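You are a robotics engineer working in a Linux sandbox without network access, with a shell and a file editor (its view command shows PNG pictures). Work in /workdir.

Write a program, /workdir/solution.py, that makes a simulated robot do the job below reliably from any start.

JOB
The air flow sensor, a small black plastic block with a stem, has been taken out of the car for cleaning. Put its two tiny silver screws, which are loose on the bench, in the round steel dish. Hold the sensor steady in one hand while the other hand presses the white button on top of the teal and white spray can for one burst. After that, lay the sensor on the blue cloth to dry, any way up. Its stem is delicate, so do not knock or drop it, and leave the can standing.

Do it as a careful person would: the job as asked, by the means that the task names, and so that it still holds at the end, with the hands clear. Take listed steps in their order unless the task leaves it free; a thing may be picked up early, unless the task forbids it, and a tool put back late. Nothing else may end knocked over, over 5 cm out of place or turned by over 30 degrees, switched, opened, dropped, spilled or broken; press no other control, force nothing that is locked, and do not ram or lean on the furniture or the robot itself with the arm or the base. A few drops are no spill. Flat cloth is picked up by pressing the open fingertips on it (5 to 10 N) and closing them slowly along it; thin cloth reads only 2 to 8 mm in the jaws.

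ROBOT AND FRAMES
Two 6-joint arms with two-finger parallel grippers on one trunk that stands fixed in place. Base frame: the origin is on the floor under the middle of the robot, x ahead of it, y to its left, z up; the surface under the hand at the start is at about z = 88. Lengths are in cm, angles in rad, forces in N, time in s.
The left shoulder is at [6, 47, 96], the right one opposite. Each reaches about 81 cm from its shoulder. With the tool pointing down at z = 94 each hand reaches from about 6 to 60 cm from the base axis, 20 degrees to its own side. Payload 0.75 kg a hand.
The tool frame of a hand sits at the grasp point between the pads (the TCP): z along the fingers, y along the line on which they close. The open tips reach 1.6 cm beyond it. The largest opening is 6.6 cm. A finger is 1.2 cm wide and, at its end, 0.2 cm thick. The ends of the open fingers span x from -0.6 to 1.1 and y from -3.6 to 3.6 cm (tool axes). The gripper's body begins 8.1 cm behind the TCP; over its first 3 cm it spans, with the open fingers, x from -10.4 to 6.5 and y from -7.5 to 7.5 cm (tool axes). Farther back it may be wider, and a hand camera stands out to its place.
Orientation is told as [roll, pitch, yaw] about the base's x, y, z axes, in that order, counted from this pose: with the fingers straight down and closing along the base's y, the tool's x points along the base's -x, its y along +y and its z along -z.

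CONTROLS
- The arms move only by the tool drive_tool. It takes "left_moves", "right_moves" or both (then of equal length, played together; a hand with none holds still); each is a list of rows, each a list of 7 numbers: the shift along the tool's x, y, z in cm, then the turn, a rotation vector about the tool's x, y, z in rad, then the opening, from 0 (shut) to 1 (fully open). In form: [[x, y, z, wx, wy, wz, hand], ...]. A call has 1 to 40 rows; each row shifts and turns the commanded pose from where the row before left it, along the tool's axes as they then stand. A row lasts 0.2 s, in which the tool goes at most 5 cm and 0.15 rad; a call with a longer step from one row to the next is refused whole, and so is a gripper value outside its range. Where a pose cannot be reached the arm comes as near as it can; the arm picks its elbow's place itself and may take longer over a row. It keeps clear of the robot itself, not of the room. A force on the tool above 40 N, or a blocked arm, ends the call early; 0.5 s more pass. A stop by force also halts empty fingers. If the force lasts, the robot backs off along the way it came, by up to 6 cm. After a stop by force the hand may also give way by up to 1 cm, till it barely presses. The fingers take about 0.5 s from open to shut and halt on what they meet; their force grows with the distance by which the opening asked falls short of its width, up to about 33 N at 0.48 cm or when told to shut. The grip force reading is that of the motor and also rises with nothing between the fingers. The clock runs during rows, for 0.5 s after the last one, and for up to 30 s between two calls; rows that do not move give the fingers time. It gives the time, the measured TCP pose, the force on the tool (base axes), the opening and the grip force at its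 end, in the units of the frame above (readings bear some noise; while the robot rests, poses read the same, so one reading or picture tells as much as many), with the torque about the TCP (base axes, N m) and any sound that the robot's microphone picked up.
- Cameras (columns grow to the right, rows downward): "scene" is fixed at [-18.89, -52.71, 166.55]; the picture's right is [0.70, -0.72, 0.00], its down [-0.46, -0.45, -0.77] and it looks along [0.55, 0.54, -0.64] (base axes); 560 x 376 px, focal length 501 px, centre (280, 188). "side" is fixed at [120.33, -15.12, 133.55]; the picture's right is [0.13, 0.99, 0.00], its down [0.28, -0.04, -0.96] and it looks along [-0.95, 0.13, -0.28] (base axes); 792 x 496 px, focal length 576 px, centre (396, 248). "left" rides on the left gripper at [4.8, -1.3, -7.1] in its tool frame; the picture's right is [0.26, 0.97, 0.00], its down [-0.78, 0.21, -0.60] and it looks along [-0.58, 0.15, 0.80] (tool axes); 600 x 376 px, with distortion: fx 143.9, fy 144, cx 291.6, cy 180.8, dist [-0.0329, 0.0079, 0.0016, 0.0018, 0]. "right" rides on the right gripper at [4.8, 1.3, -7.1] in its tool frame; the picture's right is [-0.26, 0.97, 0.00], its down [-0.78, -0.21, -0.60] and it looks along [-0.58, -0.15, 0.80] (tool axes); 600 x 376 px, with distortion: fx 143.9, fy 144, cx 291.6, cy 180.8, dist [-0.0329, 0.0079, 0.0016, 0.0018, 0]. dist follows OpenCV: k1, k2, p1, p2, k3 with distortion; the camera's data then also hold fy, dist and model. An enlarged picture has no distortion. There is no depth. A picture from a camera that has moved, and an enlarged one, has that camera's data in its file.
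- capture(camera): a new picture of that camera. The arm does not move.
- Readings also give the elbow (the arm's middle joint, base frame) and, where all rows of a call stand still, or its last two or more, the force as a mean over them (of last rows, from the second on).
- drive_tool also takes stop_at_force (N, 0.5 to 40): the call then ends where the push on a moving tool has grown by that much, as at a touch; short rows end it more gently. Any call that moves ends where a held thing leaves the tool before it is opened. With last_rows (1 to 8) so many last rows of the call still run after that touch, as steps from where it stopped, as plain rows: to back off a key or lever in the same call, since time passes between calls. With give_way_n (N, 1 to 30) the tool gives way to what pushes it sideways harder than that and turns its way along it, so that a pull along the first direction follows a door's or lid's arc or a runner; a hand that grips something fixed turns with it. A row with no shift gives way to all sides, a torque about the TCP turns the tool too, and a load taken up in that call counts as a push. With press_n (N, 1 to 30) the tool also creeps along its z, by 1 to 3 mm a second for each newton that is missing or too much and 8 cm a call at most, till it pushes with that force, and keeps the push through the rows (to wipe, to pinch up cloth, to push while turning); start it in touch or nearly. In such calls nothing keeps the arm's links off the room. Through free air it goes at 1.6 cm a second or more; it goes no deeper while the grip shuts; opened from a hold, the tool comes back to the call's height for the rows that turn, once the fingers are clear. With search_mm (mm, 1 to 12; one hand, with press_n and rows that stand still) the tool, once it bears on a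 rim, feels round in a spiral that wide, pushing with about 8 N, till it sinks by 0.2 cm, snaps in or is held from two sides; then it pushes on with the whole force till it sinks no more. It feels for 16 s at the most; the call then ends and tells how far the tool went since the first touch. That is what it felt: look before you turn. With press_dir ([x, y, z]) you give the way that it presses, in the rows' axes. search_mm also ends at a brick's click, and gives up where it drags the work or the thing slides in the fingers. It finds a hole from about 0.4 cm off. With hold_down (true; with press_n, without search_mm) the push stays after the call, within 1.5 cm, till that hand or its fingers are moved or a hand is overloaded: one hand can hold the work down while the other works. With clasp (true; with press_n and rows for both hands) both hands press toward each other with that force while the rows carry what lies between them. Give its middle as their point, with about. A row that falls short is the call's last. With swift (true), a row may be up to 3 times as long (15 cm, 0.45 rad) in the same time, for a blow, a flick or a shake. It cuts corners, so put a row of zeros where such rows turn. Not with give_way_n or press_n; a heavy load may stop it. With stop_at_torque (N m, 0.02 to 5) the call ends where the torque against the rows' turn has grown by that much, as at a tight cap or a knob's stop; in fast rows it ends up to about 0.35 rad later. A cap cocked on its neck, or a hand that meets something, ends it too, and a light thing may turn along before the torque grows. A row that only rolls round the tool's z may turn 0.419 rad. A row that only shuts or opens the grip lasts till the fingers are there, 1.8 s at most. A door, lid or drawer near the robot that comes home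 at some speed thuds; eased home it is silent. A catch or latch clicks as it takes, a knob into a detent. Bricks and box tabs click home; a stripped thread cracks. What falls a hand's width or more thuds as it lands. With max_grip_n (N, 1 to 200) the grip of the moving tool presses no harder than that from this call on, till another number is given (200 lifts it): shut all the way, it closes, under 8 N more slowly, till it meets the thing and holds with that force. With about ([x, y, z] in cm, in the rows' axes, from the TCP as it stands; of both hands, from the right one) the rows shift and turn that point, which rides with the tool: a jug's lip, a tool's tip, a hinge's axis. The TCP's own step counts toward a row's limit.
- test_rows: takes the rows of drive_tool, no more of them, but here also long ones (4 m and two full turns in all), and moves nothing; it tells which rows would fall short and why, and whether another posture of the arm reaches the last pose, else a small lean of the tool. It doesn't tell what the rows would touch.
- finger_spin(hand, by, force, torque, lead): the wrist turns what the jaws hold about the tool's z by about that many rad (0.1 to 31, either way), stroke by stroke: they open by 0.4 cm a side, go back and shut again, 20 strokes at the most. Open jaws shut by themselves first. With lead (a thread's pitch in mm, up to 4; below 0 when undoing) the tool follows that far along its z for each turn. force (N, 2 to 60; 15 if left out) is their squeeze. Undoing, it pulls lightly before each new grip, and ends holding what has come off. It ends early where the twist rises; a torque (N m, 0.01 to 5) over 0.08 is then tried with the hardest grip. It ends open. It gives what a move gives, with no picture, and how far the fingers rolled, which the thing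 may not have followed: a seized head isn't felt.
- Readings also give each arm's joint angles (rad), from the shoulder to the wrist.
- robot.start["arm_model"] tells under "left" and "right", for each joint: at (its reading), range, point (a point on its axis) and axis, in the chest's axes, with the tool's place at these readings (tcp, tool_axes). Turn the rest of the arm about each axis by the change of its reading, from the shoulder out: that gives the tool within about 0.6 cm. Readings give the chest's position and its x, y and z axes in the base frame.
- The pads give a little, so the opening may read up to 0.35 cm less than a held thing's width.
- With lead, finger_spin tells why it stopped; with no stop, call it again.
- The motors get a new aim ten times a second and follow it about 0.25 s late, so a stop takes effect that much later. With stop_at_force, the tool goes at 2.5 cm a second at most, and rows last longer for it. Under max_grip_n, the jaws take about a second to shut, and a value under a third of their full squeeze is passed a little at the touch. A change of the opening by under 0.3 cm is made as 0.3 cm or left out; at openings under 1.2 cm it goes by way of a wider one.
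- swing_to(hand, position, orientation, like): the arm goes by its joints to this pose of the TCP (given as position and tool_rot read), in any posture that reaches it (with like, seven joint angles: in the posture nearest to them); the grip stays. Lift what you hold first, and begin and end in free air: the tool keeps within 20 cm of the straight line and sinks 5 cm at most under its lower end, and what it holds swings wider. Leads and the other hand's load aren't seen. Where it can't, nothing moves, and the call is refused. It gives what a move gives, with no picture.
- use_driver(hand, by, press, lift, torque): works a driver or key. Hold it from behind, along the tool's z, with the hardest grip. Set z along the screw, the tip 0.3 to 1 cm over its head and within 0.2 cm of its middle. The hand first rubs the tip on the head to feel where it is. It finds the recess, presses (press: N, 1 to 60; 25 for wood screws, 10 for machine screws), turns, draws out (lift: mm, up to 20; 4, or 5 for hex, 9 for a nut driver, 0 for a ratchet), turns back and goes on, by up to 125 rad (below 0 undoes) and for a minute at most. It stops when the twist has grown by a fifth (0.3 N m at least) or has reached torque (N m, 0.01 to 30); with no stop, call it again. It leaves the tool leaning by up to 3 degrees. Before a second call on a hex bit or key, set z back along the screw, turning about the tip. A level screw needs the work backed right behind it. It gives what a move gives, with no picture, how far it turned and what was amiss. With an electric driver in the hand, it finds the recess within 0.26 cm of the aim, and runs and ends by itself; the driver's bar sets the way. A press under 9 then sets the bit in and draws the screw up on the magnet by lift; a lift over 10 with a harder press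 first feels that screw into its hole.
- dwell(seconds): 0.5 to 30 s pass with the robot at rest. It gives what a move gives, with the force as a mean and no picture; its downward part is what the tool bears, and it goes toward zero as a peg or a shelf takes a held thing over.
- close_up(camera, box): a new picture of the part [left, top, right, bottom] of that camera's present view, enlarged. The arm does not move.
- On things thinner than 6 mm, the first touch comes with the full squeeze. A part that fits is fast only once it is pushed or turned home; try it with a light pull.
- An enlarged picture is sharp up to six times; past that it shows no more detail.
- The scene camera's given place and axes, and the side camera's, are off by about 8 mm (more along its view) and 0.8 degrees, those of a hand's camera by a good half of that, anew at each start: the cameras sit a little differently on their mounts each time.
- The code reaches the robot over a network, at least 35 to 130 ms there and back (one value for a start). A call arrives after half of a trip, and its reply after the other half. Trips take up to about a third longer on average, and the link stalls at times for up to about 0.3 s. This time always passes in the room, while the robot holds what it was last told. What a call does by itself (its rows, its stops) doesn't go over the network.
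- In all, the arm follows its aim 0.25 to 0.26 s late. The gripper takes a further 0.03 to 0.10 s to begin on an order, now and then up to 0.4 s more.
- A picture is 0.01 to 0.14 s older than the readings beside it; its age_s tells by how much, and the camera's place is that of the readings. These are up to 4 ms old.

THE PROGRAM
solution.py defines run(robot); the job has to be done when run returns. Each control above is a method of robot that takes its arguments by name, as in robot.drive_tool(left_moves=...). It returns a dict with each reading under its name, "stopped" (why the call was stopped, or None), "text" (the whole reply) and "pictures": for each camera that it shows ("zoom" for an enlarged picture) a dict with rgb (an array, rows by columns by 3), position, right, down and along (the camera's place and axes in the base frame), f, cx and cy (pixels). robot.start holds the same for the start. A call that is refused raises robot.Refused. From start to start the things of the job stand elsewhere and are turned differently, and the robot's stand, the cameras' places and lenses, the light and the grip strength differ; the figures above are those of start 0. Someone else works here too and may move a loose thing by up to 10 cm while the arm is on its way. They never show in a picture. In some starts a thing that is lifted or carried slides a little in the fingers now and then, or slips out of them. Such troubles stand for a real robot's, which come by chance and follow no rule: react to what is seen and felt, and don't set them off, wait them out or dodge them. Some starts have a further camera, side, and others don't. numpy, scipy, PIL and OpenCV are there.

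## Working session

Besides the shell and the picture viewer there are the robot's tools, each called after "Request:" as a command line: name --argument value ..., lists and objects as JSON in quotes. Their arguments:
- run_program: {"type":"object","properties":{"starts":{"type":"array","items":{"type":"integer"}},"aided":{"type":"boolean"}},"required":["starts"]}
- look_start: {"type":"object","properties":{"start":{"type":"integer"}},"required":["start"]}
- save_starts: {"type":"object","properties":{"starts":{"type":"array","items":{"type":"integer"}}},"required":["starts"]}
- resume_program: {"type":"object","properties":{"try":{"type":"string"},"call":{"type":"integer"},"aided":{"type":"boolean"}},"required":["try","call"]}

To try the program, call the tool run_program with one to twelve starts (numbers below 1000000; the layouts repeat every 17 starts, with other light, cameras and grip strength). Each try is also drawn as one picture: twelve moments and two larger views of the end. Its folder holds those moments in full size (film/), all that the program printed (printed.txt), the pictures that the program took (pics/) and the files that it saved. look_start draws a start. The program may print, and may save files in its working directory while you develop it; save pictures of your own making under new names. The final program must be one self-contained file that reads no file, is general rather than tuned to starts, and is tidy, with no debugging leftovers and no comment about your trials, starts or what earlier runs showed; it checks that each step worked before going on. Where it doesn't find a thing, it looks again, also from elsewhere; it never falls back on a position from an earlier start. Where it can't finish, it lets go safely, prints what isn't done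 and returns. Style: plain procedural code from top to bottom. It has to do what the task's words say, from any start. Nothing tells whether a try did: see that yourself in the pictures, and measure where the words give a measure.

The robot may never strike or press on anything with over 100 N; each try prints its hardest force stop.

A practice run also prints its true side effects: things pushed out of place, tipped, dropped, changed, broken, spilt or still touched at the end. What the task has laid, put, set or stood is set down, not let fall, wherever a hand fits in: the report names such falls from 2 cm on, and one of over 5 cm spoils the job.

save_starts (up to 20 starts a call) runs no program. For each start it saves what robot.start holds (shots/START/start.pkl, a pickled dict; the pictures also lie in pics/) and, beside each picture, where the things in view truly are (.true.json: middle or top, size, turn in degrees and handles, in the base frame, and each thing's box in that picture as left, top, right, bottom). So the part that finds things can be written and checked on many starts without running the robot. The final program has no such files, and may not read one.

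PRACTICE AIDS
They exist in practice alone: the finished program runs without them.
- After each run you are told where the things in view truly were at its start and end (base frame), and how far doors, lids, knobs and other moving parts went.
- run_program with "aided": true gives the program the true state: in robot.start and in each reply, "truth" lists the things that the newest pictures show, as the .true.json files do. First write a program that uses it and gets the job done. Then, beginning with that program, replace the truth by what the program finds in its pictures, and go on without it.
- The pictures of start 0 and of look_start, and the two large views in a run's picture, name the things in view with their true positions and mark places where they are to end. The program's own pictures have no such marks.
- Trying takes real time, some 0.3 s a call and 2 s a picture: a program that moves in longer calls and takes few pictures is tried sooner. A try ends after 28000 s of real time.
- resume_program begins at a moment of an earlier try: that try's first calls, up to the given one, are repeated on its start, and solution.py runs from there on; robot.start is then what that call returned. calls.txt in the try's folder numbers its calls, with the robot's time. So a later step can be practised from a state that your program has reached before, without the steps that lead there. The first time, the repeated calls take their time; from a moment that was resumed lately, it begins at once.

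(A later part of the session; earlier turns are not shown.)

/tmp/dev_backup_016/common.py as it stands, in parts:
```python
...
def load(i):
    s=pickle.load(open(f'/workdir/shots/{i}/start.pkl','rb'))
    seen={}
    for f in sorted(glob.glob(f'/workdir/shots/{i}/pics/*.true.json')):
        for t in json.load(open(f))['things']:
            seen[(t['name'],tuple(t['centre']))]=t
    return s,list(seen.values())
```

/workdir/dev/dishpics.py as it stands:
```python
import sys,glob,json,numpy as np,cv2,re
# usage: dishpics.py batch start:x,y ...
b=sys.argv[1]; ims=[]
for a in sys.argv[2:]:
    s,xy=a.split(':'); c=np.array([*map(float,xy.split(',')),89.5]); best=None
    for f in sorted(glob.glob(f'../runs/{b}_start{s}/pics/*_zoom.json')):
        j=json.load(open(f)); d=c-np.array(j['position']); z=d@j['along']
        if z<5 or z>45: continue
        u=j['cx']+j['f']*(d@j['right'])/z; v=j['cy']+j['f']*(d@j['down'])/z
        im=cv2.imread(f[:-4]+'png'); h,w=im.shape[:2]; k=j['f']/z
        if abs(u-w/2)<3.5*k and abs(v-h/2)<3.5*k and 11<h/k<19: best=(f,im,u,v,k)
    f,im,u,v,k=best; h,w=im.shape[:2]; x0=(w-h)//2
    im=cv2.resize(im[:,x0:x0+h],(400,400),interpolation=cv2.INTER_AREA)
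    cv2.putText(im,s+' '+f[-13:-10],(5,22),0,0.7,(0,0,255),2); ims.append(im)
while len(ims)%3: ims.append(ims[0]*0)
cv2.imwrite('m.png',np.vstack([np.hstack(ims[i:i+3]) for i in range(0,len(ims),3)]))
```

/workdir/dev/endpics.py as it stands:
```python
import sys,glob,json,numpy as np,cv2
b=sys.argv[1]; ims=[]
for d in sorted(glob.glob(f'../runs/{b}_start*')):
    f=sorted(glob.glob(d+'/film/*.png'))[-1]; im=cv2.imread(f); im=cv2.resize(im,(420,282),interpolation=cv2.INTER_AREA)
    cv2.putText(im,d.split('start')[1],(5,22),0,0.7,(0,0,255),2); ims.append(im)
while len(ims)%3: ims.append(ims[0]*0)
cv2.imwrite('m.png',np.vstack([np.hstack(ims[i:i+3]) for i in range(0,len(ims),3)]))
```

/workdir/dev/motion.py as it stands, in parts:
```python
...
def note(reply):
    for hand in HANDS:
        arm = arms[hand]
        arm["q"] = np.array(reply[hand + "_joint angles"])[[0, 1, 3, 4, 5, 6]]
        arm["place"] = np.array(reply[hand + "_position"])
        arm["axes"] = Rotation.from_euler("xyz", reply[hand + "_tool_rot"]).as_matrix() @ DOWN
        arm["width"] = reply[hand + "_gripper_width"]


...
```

View /workdir/dev/m2.png

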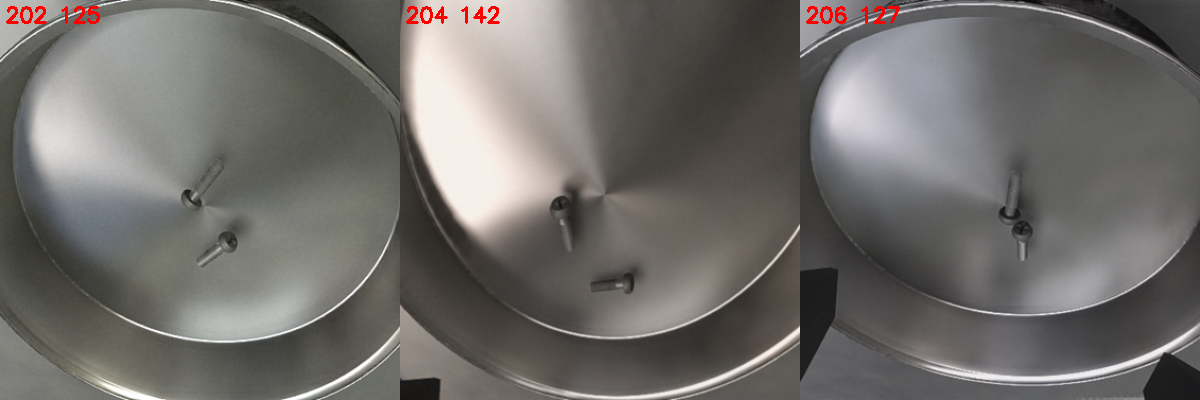

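View /workdir/dev/m.png

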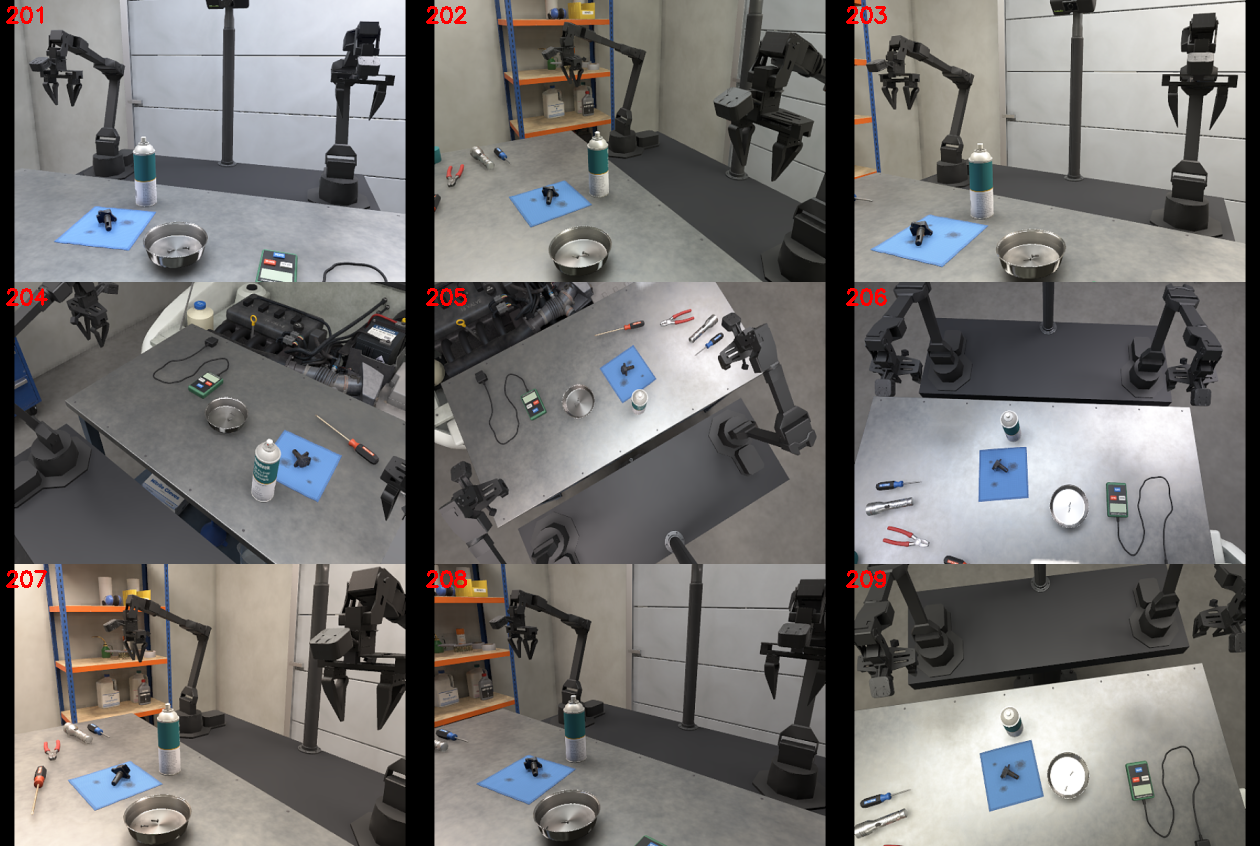

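Request:
run_program --starts '[210,211,212,213,214,215,216,217]'

```text
start 210: the program ran to its end; ended at 341 s after 207 calls; force stops 0; side effects: none; picture: runs/030_start210/film.png
truly, at the start (base frame, cm): cross-head screw middle [35.5, -8.3, 88.9], turned 55.0 degrees; steel parts dish middle [54.5, 8.7, 90.1], turned 164.0 degrees; cross-head screw middle [32.1, 0.7, 88.9], turned -151.0 degrees; air flow sensor middle [46.9, -37.8, 91.0], turned -35.0 degrees; spray button middle [42.0, -13.0, 107.3], slid to -0.0 (shut 0.0, open 0.3); shop cloth middle [58.0, -16.0, 88.1], its own corners [[47.1, -7.2, 88.1], [49.3, -26.9, 88.1], [69.0, -24.9, 88.3], [66.9, -5.0, 88.1]], 100% lying open; cross-head screwdriver middle [53.1, -56.8, 89.3], turned -82.0 degrees; sensor cleaner can middle [42.0, -13.0, 97.1], turned -90.0 degrees; torch middle [60.9, -58.0, 90.2], turned -78.0 degrees; data key middle [63.1, 30.0, 90.7], slid to -0.0 (shut 0.0, open 0.2)
truly, at the end (base frame, cm): cross-head screw middle [57.7, 6.9, 89.7], turned 58.0 degrees; steel parts dish middle [54.5, 8.7, 90.1], turned 164.0 degrees; cross-head screw middle [55.6, 9.0, 89.7], turned -141.0 degrees; air flow sensor middle [58.5, -15.3, 89.6], turned -164.0 degrees; spray button middle [42.0, -13.0, 107.3], slid to -0.0 (shut 0.0, open 0.3); shop cloth middle [58.0, -16.0, 88.1], its own corners [[47.1, -7.2, 88.1], [49.3, -26.9, 88.1], [69.0, -24.8, 88.3], [66.9, -5.0, 88.1]], 100% lying open; cross-head screwdriver middle [53.1, -56.8, 89.3], turned -82.0 degrees; sensor cleaner can middle [42.0, -13.0, 97.1], turned -90.0 degrees; torch middle [60.9, -58.0, 90.2], turned -78.0 degrees
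truly, parts that move: spray button slides from 0 (shut) to 3 (open) mm: -0 at the start, -0 to 3 on the way, -0 at the end; data key slides from 0 (shut) to 2 (open) mm: -0 at the start, -0 to -0 on the way, -0 at the end; erase key slides from 0 (shut) to 2 (open) mm: -0 at the start, -0 to -0 on the way, -0 at the end; read key slides from 0 (shut) to 2 (open) mm: -0 at the start, -0 to -0 on the way, -0 at the end
The job is done.

start 211: the program ran to its end; ended at 346 s after 206 calls; force stops 0; side effects: none; picture: runs/030_start211/film.png
truly, at the start (base frame, cm): cross-head screw middle [34.8, -3.0, 88.9], turned 84.0 degrees; steel parts dish middle [51.7, 7.8, 90.1], turned -120.0 degrees; cross-head screw middle [29.7, 0.5, 88.9], turned 131.0 degrees; air flow sensor middle [33.9, -37.9, 91.0], turned 50.0 degrees; spray button middle [37.0, -13.0, 107.3], slid to -0.0 (shut 0.0, open 0.3); shop cloth middle [53.0, -16.0, 88.1], its own corners [[42.1, -7.2, 88.1], [44.3, -26.9, 88.1], [64.0, -24.9, 88.3], [61.9, -5.0, 88.1]], 100% lying open; cross-head screwdriver middle [43.3, -56.8, 89.3], turned -82.0 degrees; torch middle [51.1, -58.0, 90.2], turned -78.0 degrees; sensor cleaner can middle [37.0, -13.0, 97.1], turned -90.0 degrees; data key middle [58.1, 30.0, 90.7], slid to -0.0 (shut 0.0, open 0.2); read key middle [61.1, 31.7, 90.7], slid to -0.0 (shut 0.0, open 0.2); pliers middle [62.9, -50.0, 88.8], turned 80.0 degrees; erase key middle [61.1, 28.3, 90.7], slid to -0.0 (shut 0.0, open 0.2); fault code reader middle [62.3, 30.0, 89.1], turned -90.0 degrees
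truly, at the end (base frame, cm): cross-head screw middle [51.3, 8.8, 89.7], turned 69.0 degrees; steel parts dish middle [51.7, 7.8, 90.1], turned -120.0 degrees; cross-head screw middle [53.2, 7.6, 89.7], turned -163.0 degrees; air flow sensor middle [54.6, -15.0, 89.6], turned 175.0 degrees; spray button middle [37.0, -13.0, 107.3], slid to -0.0 (shut 0.0, open 0.3); shop cloth middle [53.3, -16.5, 88.1], its own corners [[42.4, -7.7, 88.1], [44.7, -27.5, 88.1], [64.4, -25.3, 88.3], [62.1, -5.5, 88.1]], 100% lying open; cross-head screwdriver middle [43.3, -56.8, 89.3], turned -82.0 degrees; torch middle [51.1, -58.0, 90.2], turned -78.0 degrees; sensor cleaner can middle [37.0, -13.0, 97.1], turned -90.0 degrees; data key middle [58.1, 30.0, 90.7], slid to -0.0 (shut 0.0, open 0.2); read key middle [61.1, 31.7, 90.7], slid to -0.0 (shut 0.0, open 0.2); pliers middle [62.9, -50.0, 88.8], turned 80.0 degrees; erase key middle [61.1, 28.3, 90.7], slid to -0.0 (shut 0.0, open 0.2)
truly, parts that move: spray button slides from 0 (shut) to 3 (open) mm: -0 at the start, -0 to 2.5 on the way, -0 at the end; data key slides from 0 (shut) to 2 (open) mm: -0 at the start, -0 to -0 on the way, -0 at the end; read key slides from 0 (shut) to 2 (open) mm: -0 at the start, -0 to -0 on the way, -0 at the end; erase key slides from 0 (shut) to 2 (open) mm: -0 at the start, -0 to -0 on the way, -0 at the end
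The job is done.

start 212: the program ran to its end; ended at 315 s after 189 calls; force stops 0; side effects: none; picture: runs/030_start212/film.png
truly, at the start (base frame, cm): cross-head screw middle [50.0, -4.0, 88.9], turned -78.0 degrees; steel parts dish middle [66.7, 12.9, 90.1], turned -140.0 degrees; cross-head screw middle [37.2, 13.6, 88.9], turned -173.0 degrees; air flow sensor middle [54.7, -38.1, 91.0], turned 18.0 degrees; spray button middle [37.0, -13.0, 107.3], slid to -0.0 (shut 0.0, open 0.3); shop cloth middle [53.0, -16.0, 88.1], its own corners [[42.1, -7.2, 88.1], [44.3, -26.9, 88.1], [64.0, -24.9, 88.3], [61.9, -5.0, 88.1]], 100% lying open; sensor cleaner can middle [37.0, -13.0, 97.1], turned -90.0 degrees; data key middle [58.1, 30.0, 90.7], slid to -0.0 (shut 0.0, open 0.2); read key middle [61.1, 31.7, 90.7], slid to -0.0 (shut 0.0, open 0.2); cross-head screwdriver middle [60.8, -56.8, 89.3], turned -82.0 degrees; erase key middle [61.1, 28.3, 90.7], slid to -0.0 (shut 0.0, open 0.2); fault code reader middle [62.3, 30.0, 89.1], turned -90.0 degrees
truly, at the end (base frame, cm): cross-head screw middle [68.3, 14.0, 89.7], turned -99.0 degrees; steel parts dish middle [66.7, 12.9, 90.1], turned -140.0 degrees; cross-head screw middle [66.6, 12.8, 89.7], turned -144.0 degrees; air flow sensor middle [52.8, -16.1, 89.6], turned 176.0 degrees; spray button middle [37.0, -13.0, 107.3], slid to -0.0 (shut 0.0, open 0.3); shop cloth middle [53.0, -16.1, 88.1], its own corners [[42.1, -7.3, 88.1], [44.3, -27.0, 88.1], [64.1, -24.9, 88.3], [61.9, -5.1, 88.1]], 100% lying open; sensor cleaner can middle [37.0, -13.0, 97.1], turned -90.0 degrees; data key middle [58.1, 30.0, 90.7], slid to -0.0 (shut 0.0, open 0.2); read key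 middle [61.1, 31.7, 90.7], slid to -0.0 (shut 0.0, open 0.2); cross-head screwdriver middle [60.8, -56.8, 89.3], turned -82.0 degrees; erase key middle [61.1, 28.3, 90.7], slid to -0.0 (shut 0.0, open 0.2)
truly, parts that move: spray button slides from 0 (shut) to 3 (open) mm: -0 at the start, -0 to 3 on the way, -0 at the end; data key slides from 0 (shut) to 2 (open) mm: -0 at the start, -0 to -0 on the way, -0 at the end; read key slides from 0 (shut) to 2 (open) mm: -0 at the start, -0 to -0 on the way, -0 at the end; erase key slides from 0 (shut) to 2 (open) mm: -0 at the start, -0 to -0 on the way, -0 at the end
The job is done.

start 213: the program ran to its end; ended at 324 s after 199 calls; force stops 0; side effects: none; picture: runs/030_start213/film.png
truly, at the start (base frame, cm): cross-head screw middle [33.1, -1.1, 88.9], turned 6.0 degrees; steel parts dish middle [53.4, 4.7, 90.1], turned 171.0 degrees; cross-head screw middle [37.4, -8.0, 88.9], turned -96.0 degrees; air flow sensor middle [39.9, -45.2, 91.0], turned 134.0 degrees; spray button middle [37.0, -18.0, 107.3], slid to -0.0 (shut 0.0, open 0.3); shop cloth middle [53.0, -21.0, 88.1], its own corners [[42.1, -12.2, 88.1], [44.3, -31.9, 88.1], [64.0, -29.9, 88.3], [61.9, -10.0, 88.1]], 100% lying open; sensor cleaner can middle [37.0, -18.0, 97.1], turned -90.0 degrees; cross-head screwdriver middle [50.5, -61.8, 89.3], turned -82.0 degrees; torch middle [58.3, -63.0, 90.2], turned -78.0 degrees; data key middle [58.1, 25.0, 90.7], slid to -0.0 (shut 0.0, open 0.2); read key middle [61.1, 26.7, 90.7], slid to -0.0 (shut 0.0, open 0.2)
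truly, at the end (base frame, cm): cross-head screw middle [54.2, 4.0, 89.7], turned 54.0 degrees; steel parts dish middle [53.4, 4.7, 90.1], turned 171.0 degrees; cross-head screw middle [56.4, 2.8, 89.7], turned -72.0 degrees; air flow sensor middle [53.5, -21.0, 89.6], turned 175.0 degrees; spray button middle [37.0, -18.0, 107.3], slid to -0.0 (shut 0.0, open 0.3); shop cloth middle [53.0, -21.0, 88.1], its own corners [[42.1, -12.1, 88.1], [44.3, -31.9, 88.1], [64.0, -29.8, 88.3], [61.9, -10.0, 88.1]], 100% lying open; sensor cleaner can middle [37.0, -18.0, 97.1], turned -90.0 degrees; cross-head screwdriver middle [50.5, -61.8, 89.3], turned -82.0 degrees; torch middle [58.3, -63.0, 90.2], turned -78.0 degrees; data key middle [58.1, 25.0, 90.7], slid to -0.0 (shut 0.0, open 0.2)
truly, parts that move: spray button slides from 0 (shut) to 3 (open) mm: -0 at the start, -0 to 3 on the way, -0 at the end; data key slides from 0 (shut) to 2 (open) mm: -0 at the start, -0 to -0 on the way, -0 at the end; read key slides from 0 (shut) to 2 (open) mm: -0 at the start, -0 to -0 on the way, -0 at the end; erase key slides from 0 (shut) to 2 (open) mm: -0 at the start, -0 to -0 on the way, -0 at the end
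The job is done.

start 214: the program ran to its end; ended at 405 s after 215 calls; force stops 0; side effects: none; picture: runs/030_start214/film.png
truly, at the start (base frame, cm): steel parts dish middle [56.7, 41.3, 90.1], turned -119.0 degrees; air flow sensor middle [28.9, -8.5, 91.0], turned -42.0 degrees; spray button middle [37.0, 17.0, 107.3], slid to -0.0 (shut 0.0, open 0.3); shop cloth middle [53.0, 14.0, 88.1], its own corners [[42.1, 22.8, 88.1], [44.3, 3.1, 88.1], [64.0, 5.1, 88.3], [61.9, 25.0, 88.1]], 100% lying open; sensor cleaner can middle [37.0, 17.0, 97.1], turned -90.0 degrees; cross-head screwdriver middle [48.6, -26.8, 89.3], turned -82.0 degrees; torch middle [56.4, -28.0, 90.2], turned -78.0 degrees
truly, at the end (base frame, cm): steel parts dish middle [56.7, 41.3, 90.1], turned -119.0 degrees; air flow sensor middle [52.4, 16.9, 89.6], turned -66.0 degrees; spray button middle [37.0, 17.0, 107.3], slid to -0.0 (shut 0.0, open 0.3); shop cloth middle [53.0, 14.0, 88.1], its own corners [[42.2, 22.9, 88.1], [44.3, 3.1, 88.1], [64.0, 5.2, 88.3], [61.9, 25.0, 88.1]], 100% lying open; sensor cleaner can middle [37.0, 17.0, 97.1], turned -90.0 degrees; cross-head screwdriver middle [48.6, -26.8, 89.3], turned -82.0 degrees; torch middle [56.4, -28.0, 90.2], turned -78.0 degrees
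truly, parts that move: spray button slides from 0 (shut) to 3 (open) mm: -0 at the start, -0 to 3 on the way, -0 at the end; data key slides from 0 (shut) to 2 (open) mm: -0 at the start, -0 to -0 on the way, -0 at the end; erase key slides from 0 (shut) to 2 (open) mm: -0 at the start, -0 to -0 on the way, -0 at the end; read key slides from 0 (shut) to 2 (open) mm: -0 at the start, -0 to -0 on the way, -0 at the end
Setback: the way to the sensor has to be planned anew.
The job is done.

start 215: the program ran to its end; ended at 331 s after 189 calls; force stops 0; side effects: none; picture: runs/030_start215/film.png
truly, at the start (base frame, cm): cross-head screw middle [41.3, -2.6, 88.9], turned 93.0 degrees; steel parts dish middle [62.9, 10.3, 90.1], turned 8.0 degrees; cross-head screw middle [43.3, -4.3, 88.9], turned 36.0 degrees; air flow sensor middle [58.6, -38.1, 91.0], turned 115.0 degrees; spray button middle [37.0, -18.0, 107.3], slid to -0.0 (shut 0.0, open 0.3); shop cloth middle [53.0, -21.0, 88.1], its own corners [[42.1, -12.2, 88.1], [44.3, -31.9, 88.1], [64.0, -29.9, 88.3], [61.9, -10.0, 88.1]], 100% lying open; sensor cleaner can middle [37.0, -18.0, 97.1], turned -90.0 degrees; cross-head screwdriver middle [57.6, -61.8, 89.3], turned -82.0 degrees; data key middle [58.1, 25.0, 90.7], slid to -0.0 (shut 0.0, open 0.2); read key middle [61.1, 26.7, 90.7], slid to -0.0 (shut 0.0, open 0.2)
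truly, at the end (base frame, cm): cross-head screw middle [64.9, 11.1, 89.7], turned 76.0 degrees; steel parts dish middle [62.9, 10.3, 90.1], turned 8.0 degrees; cross-head screw middle [63.6, 8.9, 89.7], turned 86.0 degrees; air flow sensor middle [51.7, -17.3, 89.4], turned -12.0 degrees; spray button middle [37.0, -18.0, 107.3], slid to -0.0 (shut 0.0, open 0.3); shop cloth middle [53.1, -20.8, 88.1], its own corners [[42.4, -11.7, 88.1], [44.2, -31.5, 88.1], [63.9, -29.8, 88.3], [62.2, -10.0, 88.1]], 100% lying open; sensor cleaner can middle [37.0, -18.0, 97.1], turned -90.0 degrees; cross-head screwdriver middle [57.6, -61.8, 89.3], turned -82.0 degrees; data key middle [58.1, 25.0, 90.7], slid to -0.0 (shut 0.0, open 0.2)
truly, parts that move: spray button slides from 0 (shut) to 3 (open) mm: -0 at the start, -0 to 3 on the way, -0 at the end; data key slides from 0 (shut) to 2 (open) mm: -0 at the start, -0 to -0 on the way, -0 at the end; read key slides from 0 (shut) to 2 (open) mm: -0 at the start, -0 to -0 on the way, -0 at the end; erase key slides from 0 (shut) to 2 (open) mm: -0 at the start, -0 to -0 on the way, -0 at the end
The job is done.

start 216: the program ran to its end; ended at 307 s after 168 calls; force stops 0; side effects: none; picture: runs/030_start216/film.png
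truly, at the start (base frame, cm): cross-head screw middle [27.7, 13.8, 88.9], turned -52.0 degrees; steel parts dish middle [52.6, 14.6, 90.1], turned -17.0 degrees; cross-head screw middle [32.8, 19.8, 88.9], turned -71.0 degrees; air flow sensor middle [42.3, -30.9, 91.0], turned 164.0 degrees; spray button middle [37.0, -13.0, 107.3], slid to -0.0 (shut 0.0, open 0.3); shop cloth middle [53.0, -16.0, 88.1], its own corners [[42.1, -7.2, 88.1], [44.3, -26.9, 88.1], [64.0, -24.9, 88.3], [61.9, -5.0, 88.1]], 100% lying open; cross-head screwdriver middle [44.4, -56.8, 89.3], turned -82.0 degrees; torch middle [52.2, -58.0, 90.2], turned -78.0 degrees; sensor cleaner can middle [37.0, -13.0, 97.1], turned -90.0 degrees; data key middle [58.1, 30.0, 90.7], slid to -0.0 (shut 0.0, open 0.2); read key middle [61.1, 31.7, 90.7], slid to -0.0 (shut 0.0, open 0.2); pliers middle [64.0, -50.0, 88.8], turned 80.0 degrees; erase key middle [61.1, 28.3, 90.7], slid to -0.0 (shut 0.0, open 0.2); fault code reader middle [62.3, 30.0, 89.1], turned -90.0 degrees
truly, at the end (base frame, cm): cross-head screw middle [53.6, 13.3, 89.7], turned -84.0 degrees; steel parts dish middle [52.6, 14.6, 90.1], turned -16.0 degrees; cross-head screw middle [51.5, 14.7, 89.7], turned -105.0 degrees; air flow sensor middle [54.6, -17.1, 89.6], turned 176.0 degrees; spray button middle [37.0, -13.0, 107.3], slid to -0.0 (shut 0.0, open 0.3); shop cloth middle [53.0, -16.0, 88.1], its own corners [[42.1, -7.1, 88.1], [44.2, -26.9, 88.1], [64.0, -24.9, 88.3], [61.9, -5.1, 88.1]], 100% lying open; cross-head screwdriver middle [44.4, -56.8, 89.3], turned -82.0 degrees; torch middle [52.2, -58.0, 90.2], turned -78.0 degrees; sensor cleaner can middle [37.0, -13.0, 97.1], turned -90.0 degrees;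 data key middle [58.1, 30.0, 90.7], slid to -0.0 (shut 0.0, open 0.2); read key middle [61.1, 31.7, 90.7], slid to -0.0 (shut 0.0, open 0.2); pliers middle [64.0, -50.0, 88.8], turned 80.0 degrees; erase key middle [61.1, 28.3, 90.7], slid to -0.0 (shut 0.0, open 0.2)
truly, parts that move: spray button slides from 0 (shut) to 3 (open) mm: -0 at the start, -0 to 3 on the way, -0 at the end; data key slides from 0 (shut) to 2 (open) mm: -0 at the start, -0 to -0 on the way, -0 at the end; read key slides from 0 (shut) to 2 (open) mm: -0 at the start, -0 to -0 on the way, -0 at the end; erase key slides from 0 (shut) to 2 (open) mm: -0 at the start, -0 to -0 on the way, -0 at the end
The job is done.

start 217: the program ran to its end; ended at 327 s after 177 calls; force stops 0; side effects: none; picture: runs/030_start217/film.png
truly, at the start (base frame, cm): cross-head screw middle [46.1, 8.5, 88.9], turned 82.0 degrees; steel parts dish middle [62.0, 5.4, 90.1], turned 57.0 degrees; cross-head screw middle [49.7, 13.2, 88.9], turned 76.0 degrees; air flow sensor middle [48.1, -40.6, 91.0], turned 108.0 degrees; spray button middle [42.0, -18.0, 107.3], slid to -0.0 (shut 0.0, open 0.3); shop cloth middle [58.0, -21.0, 88.1], its own corners [[47.1, -12.2, 88.1], [49.3, -31.9, 88.1], [69.0, -29.9, 88.3], [66.9, -10.0, 88.1]], 100% lying open; sensor cleaner can middle [42.0, -18.0, 97.1], turned -90.0 degrees
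truly, at the end (base frame, cm): cross-head screw middle [62.7, 6.0, 89.7], turned 50.0 degrees; steel parts dish middle [62.0, 5.4, 90.1], turned 57.0 degrees; air flow sensor middle [57.2, -23.5, 89.6], turned -165.0 degrees; spray button middle [42.0, -18.0, 107.3], slid to -0.0 (shut 0.0, open 0.3); shop cloth middle [58.0, -21.0, 88.1], its own corners [[47.1, -12.2, 88.1], [49.3, -31.9, 88.1], [69.0, -29.8, 88.3], [66.9, -10.0, 88.1]], 100% lying open; sensor cleaner can middle [42.0, -18.0, 97.1], turned -90.0 degrees
truly, parts that move: spray button slides from 0 (shut) to 3 (open) mm: -0 at the start, -0 to 3 on the way, -0 at the end; data key slides from 0 (shut) to 2 (open) mm: -0 at the start, -0 to -0 on the way, -0 at the end; erase key slides from 0 (shut) to 2 (open) mm: -0 at the start, -0 to -0 on the way, -0 at the end; read key slides from 0 (shut) to 2 (open) mm: -0 at the start, -0 to -0 on the way, -0 at the end
The job is done.
```

```bash
cd /workdir/dev && cmp ../solution.py ../runs/030_start217/solution.py && cmp ../solution.py ../runs/029_start201/solution.py && echo same-file; grep -n "open(\|truth\|LOG\|pickle\|print(" ../solution.py; cat ../runs/029_start*/printed.txt ../runs/030_start*/printed.txt | sort | uniq -c; python3 dishpics.py 030 214:56.7,41.3 217:62,5.4 && cp m.png m2.png && python3 endpics.py 030
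```

```text
same-file
1319:        print("Both screws were set down in the dish, but not both could be made out there.")
1524:    print(f"Setback: {setback}.")
1558:    print(f"Not done: {', '.join(to_do)}." if to_do else "The job is done.")
      1 Setback: the sensor is not where it was seen.
      1 Setback: the way to the sensor has to be planned anew.
     17 The job is done.
```

View /workdir/dev/m2.png

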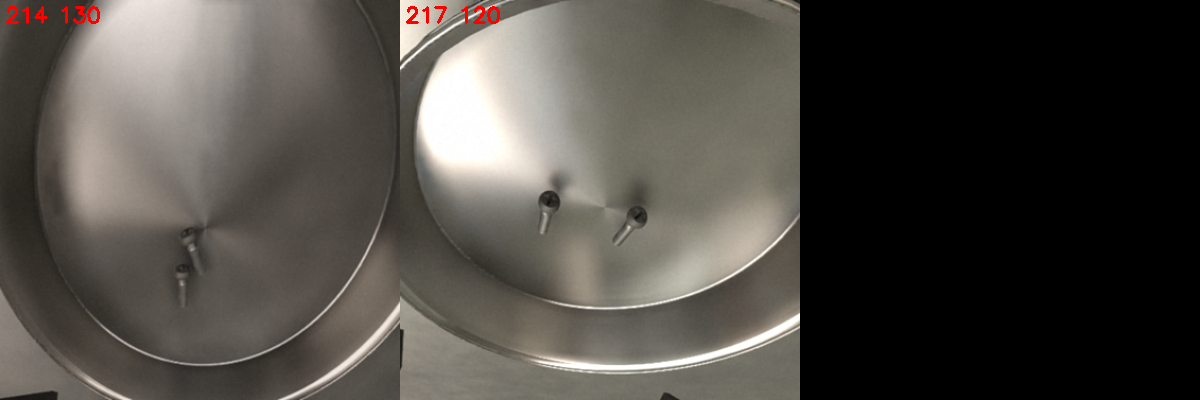

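View /workdir/dev/m.png

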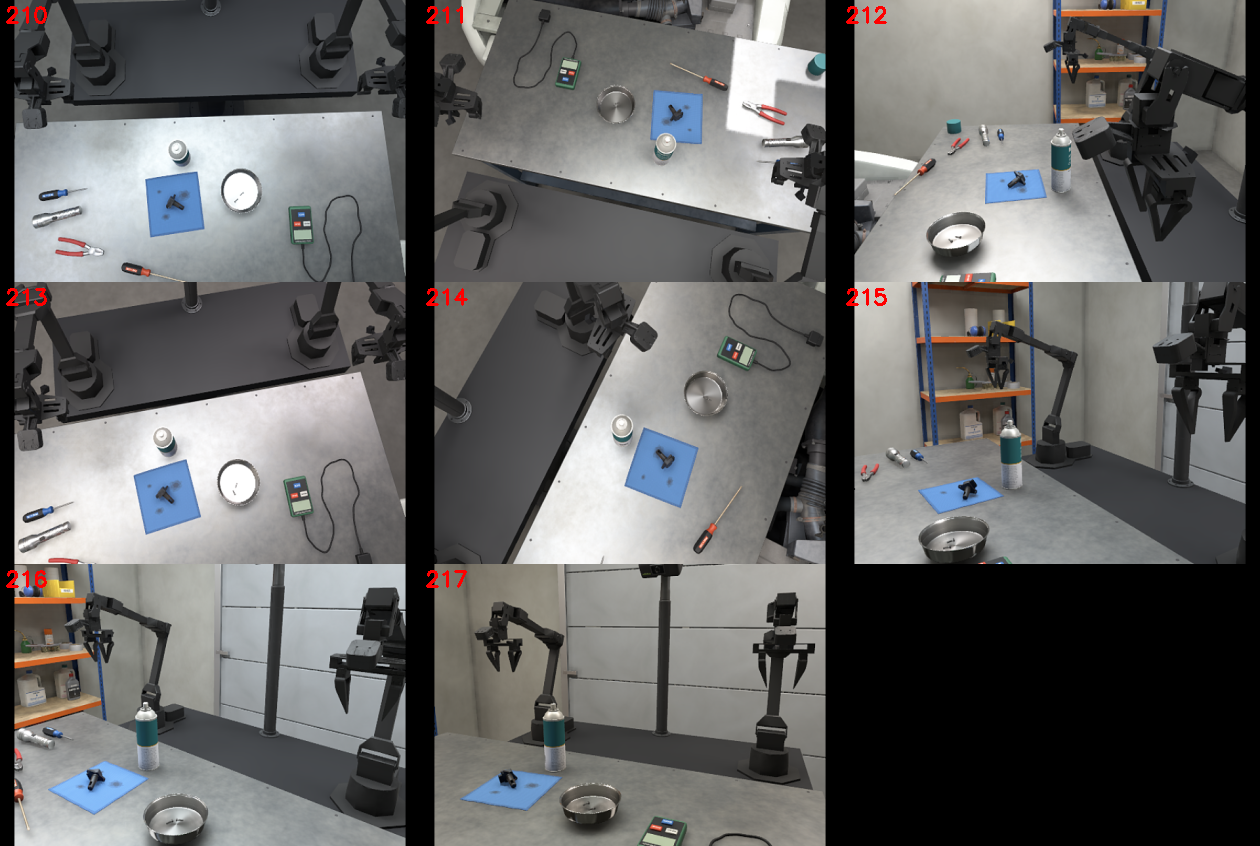

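```bash
cd /workdir/dev && python3 - <<'EOF'
import glob,json,numpy as np,cv2
rows=[]
for d,c,first in (('029_start205',[29.4,-32.3,91],130),('030_start214',[28.9,-8.5,91],131)):
    ims=[]
    for f in sorted(glob.glob(f'../runs/{d}/pics/*_zoom.json')):
        n=int(f[-13:-10]); j=json.load(open(f)); v=np.array(c)-j['position']; z=v@j['along']
        if n<first or z<4: continue
        im=cv2.imread(f[:-4]+'png'); h,w=im.shape[:2]; k=j['f']/z
        u=j['cx']+k*(v@j['right']); t=j['cy']+k*(v@j['down'])
        if abs(u-w/2)<12*k and abs(t-h/2)<12*k and h/k<45 and len(ims)<8:
            cv2.drawMarker(im,(int(u),int(t)),(0,255,0),0,25,2)
            im=cv2.resize(im,(300,190),interpolation=cv2.INTER_AREA); cv2.putText(im,f'{d[-3:]} #{n} {z:.0f}cm',(5,18),0,0.55,(0,0,255),2); ims.append(im)
    while len(ims)<8: ims.append(ims[0]*0)
    rows+=[np.hstack(ims[:4]),np.hstack(ims[4:])]
cv2.imwrite('m.png',np.vstack(rows))
EOF
```

```text
(no output)
```

View /workdir/dev/m.png

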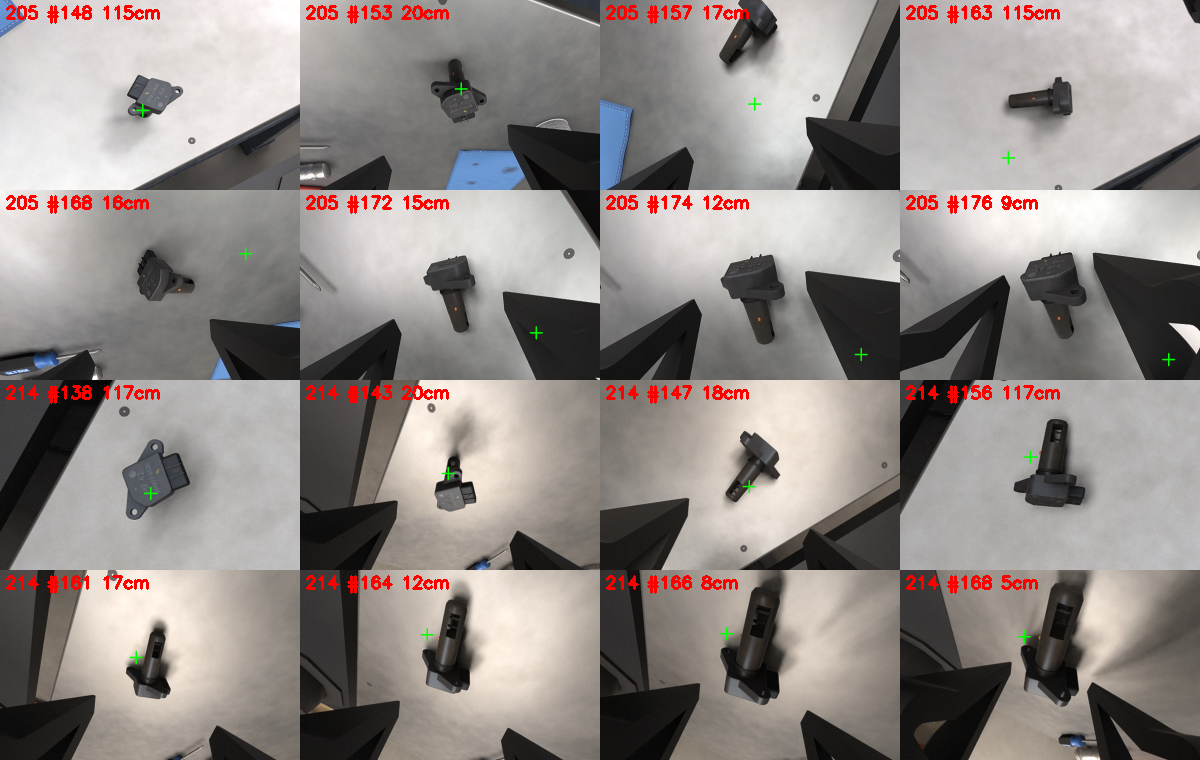

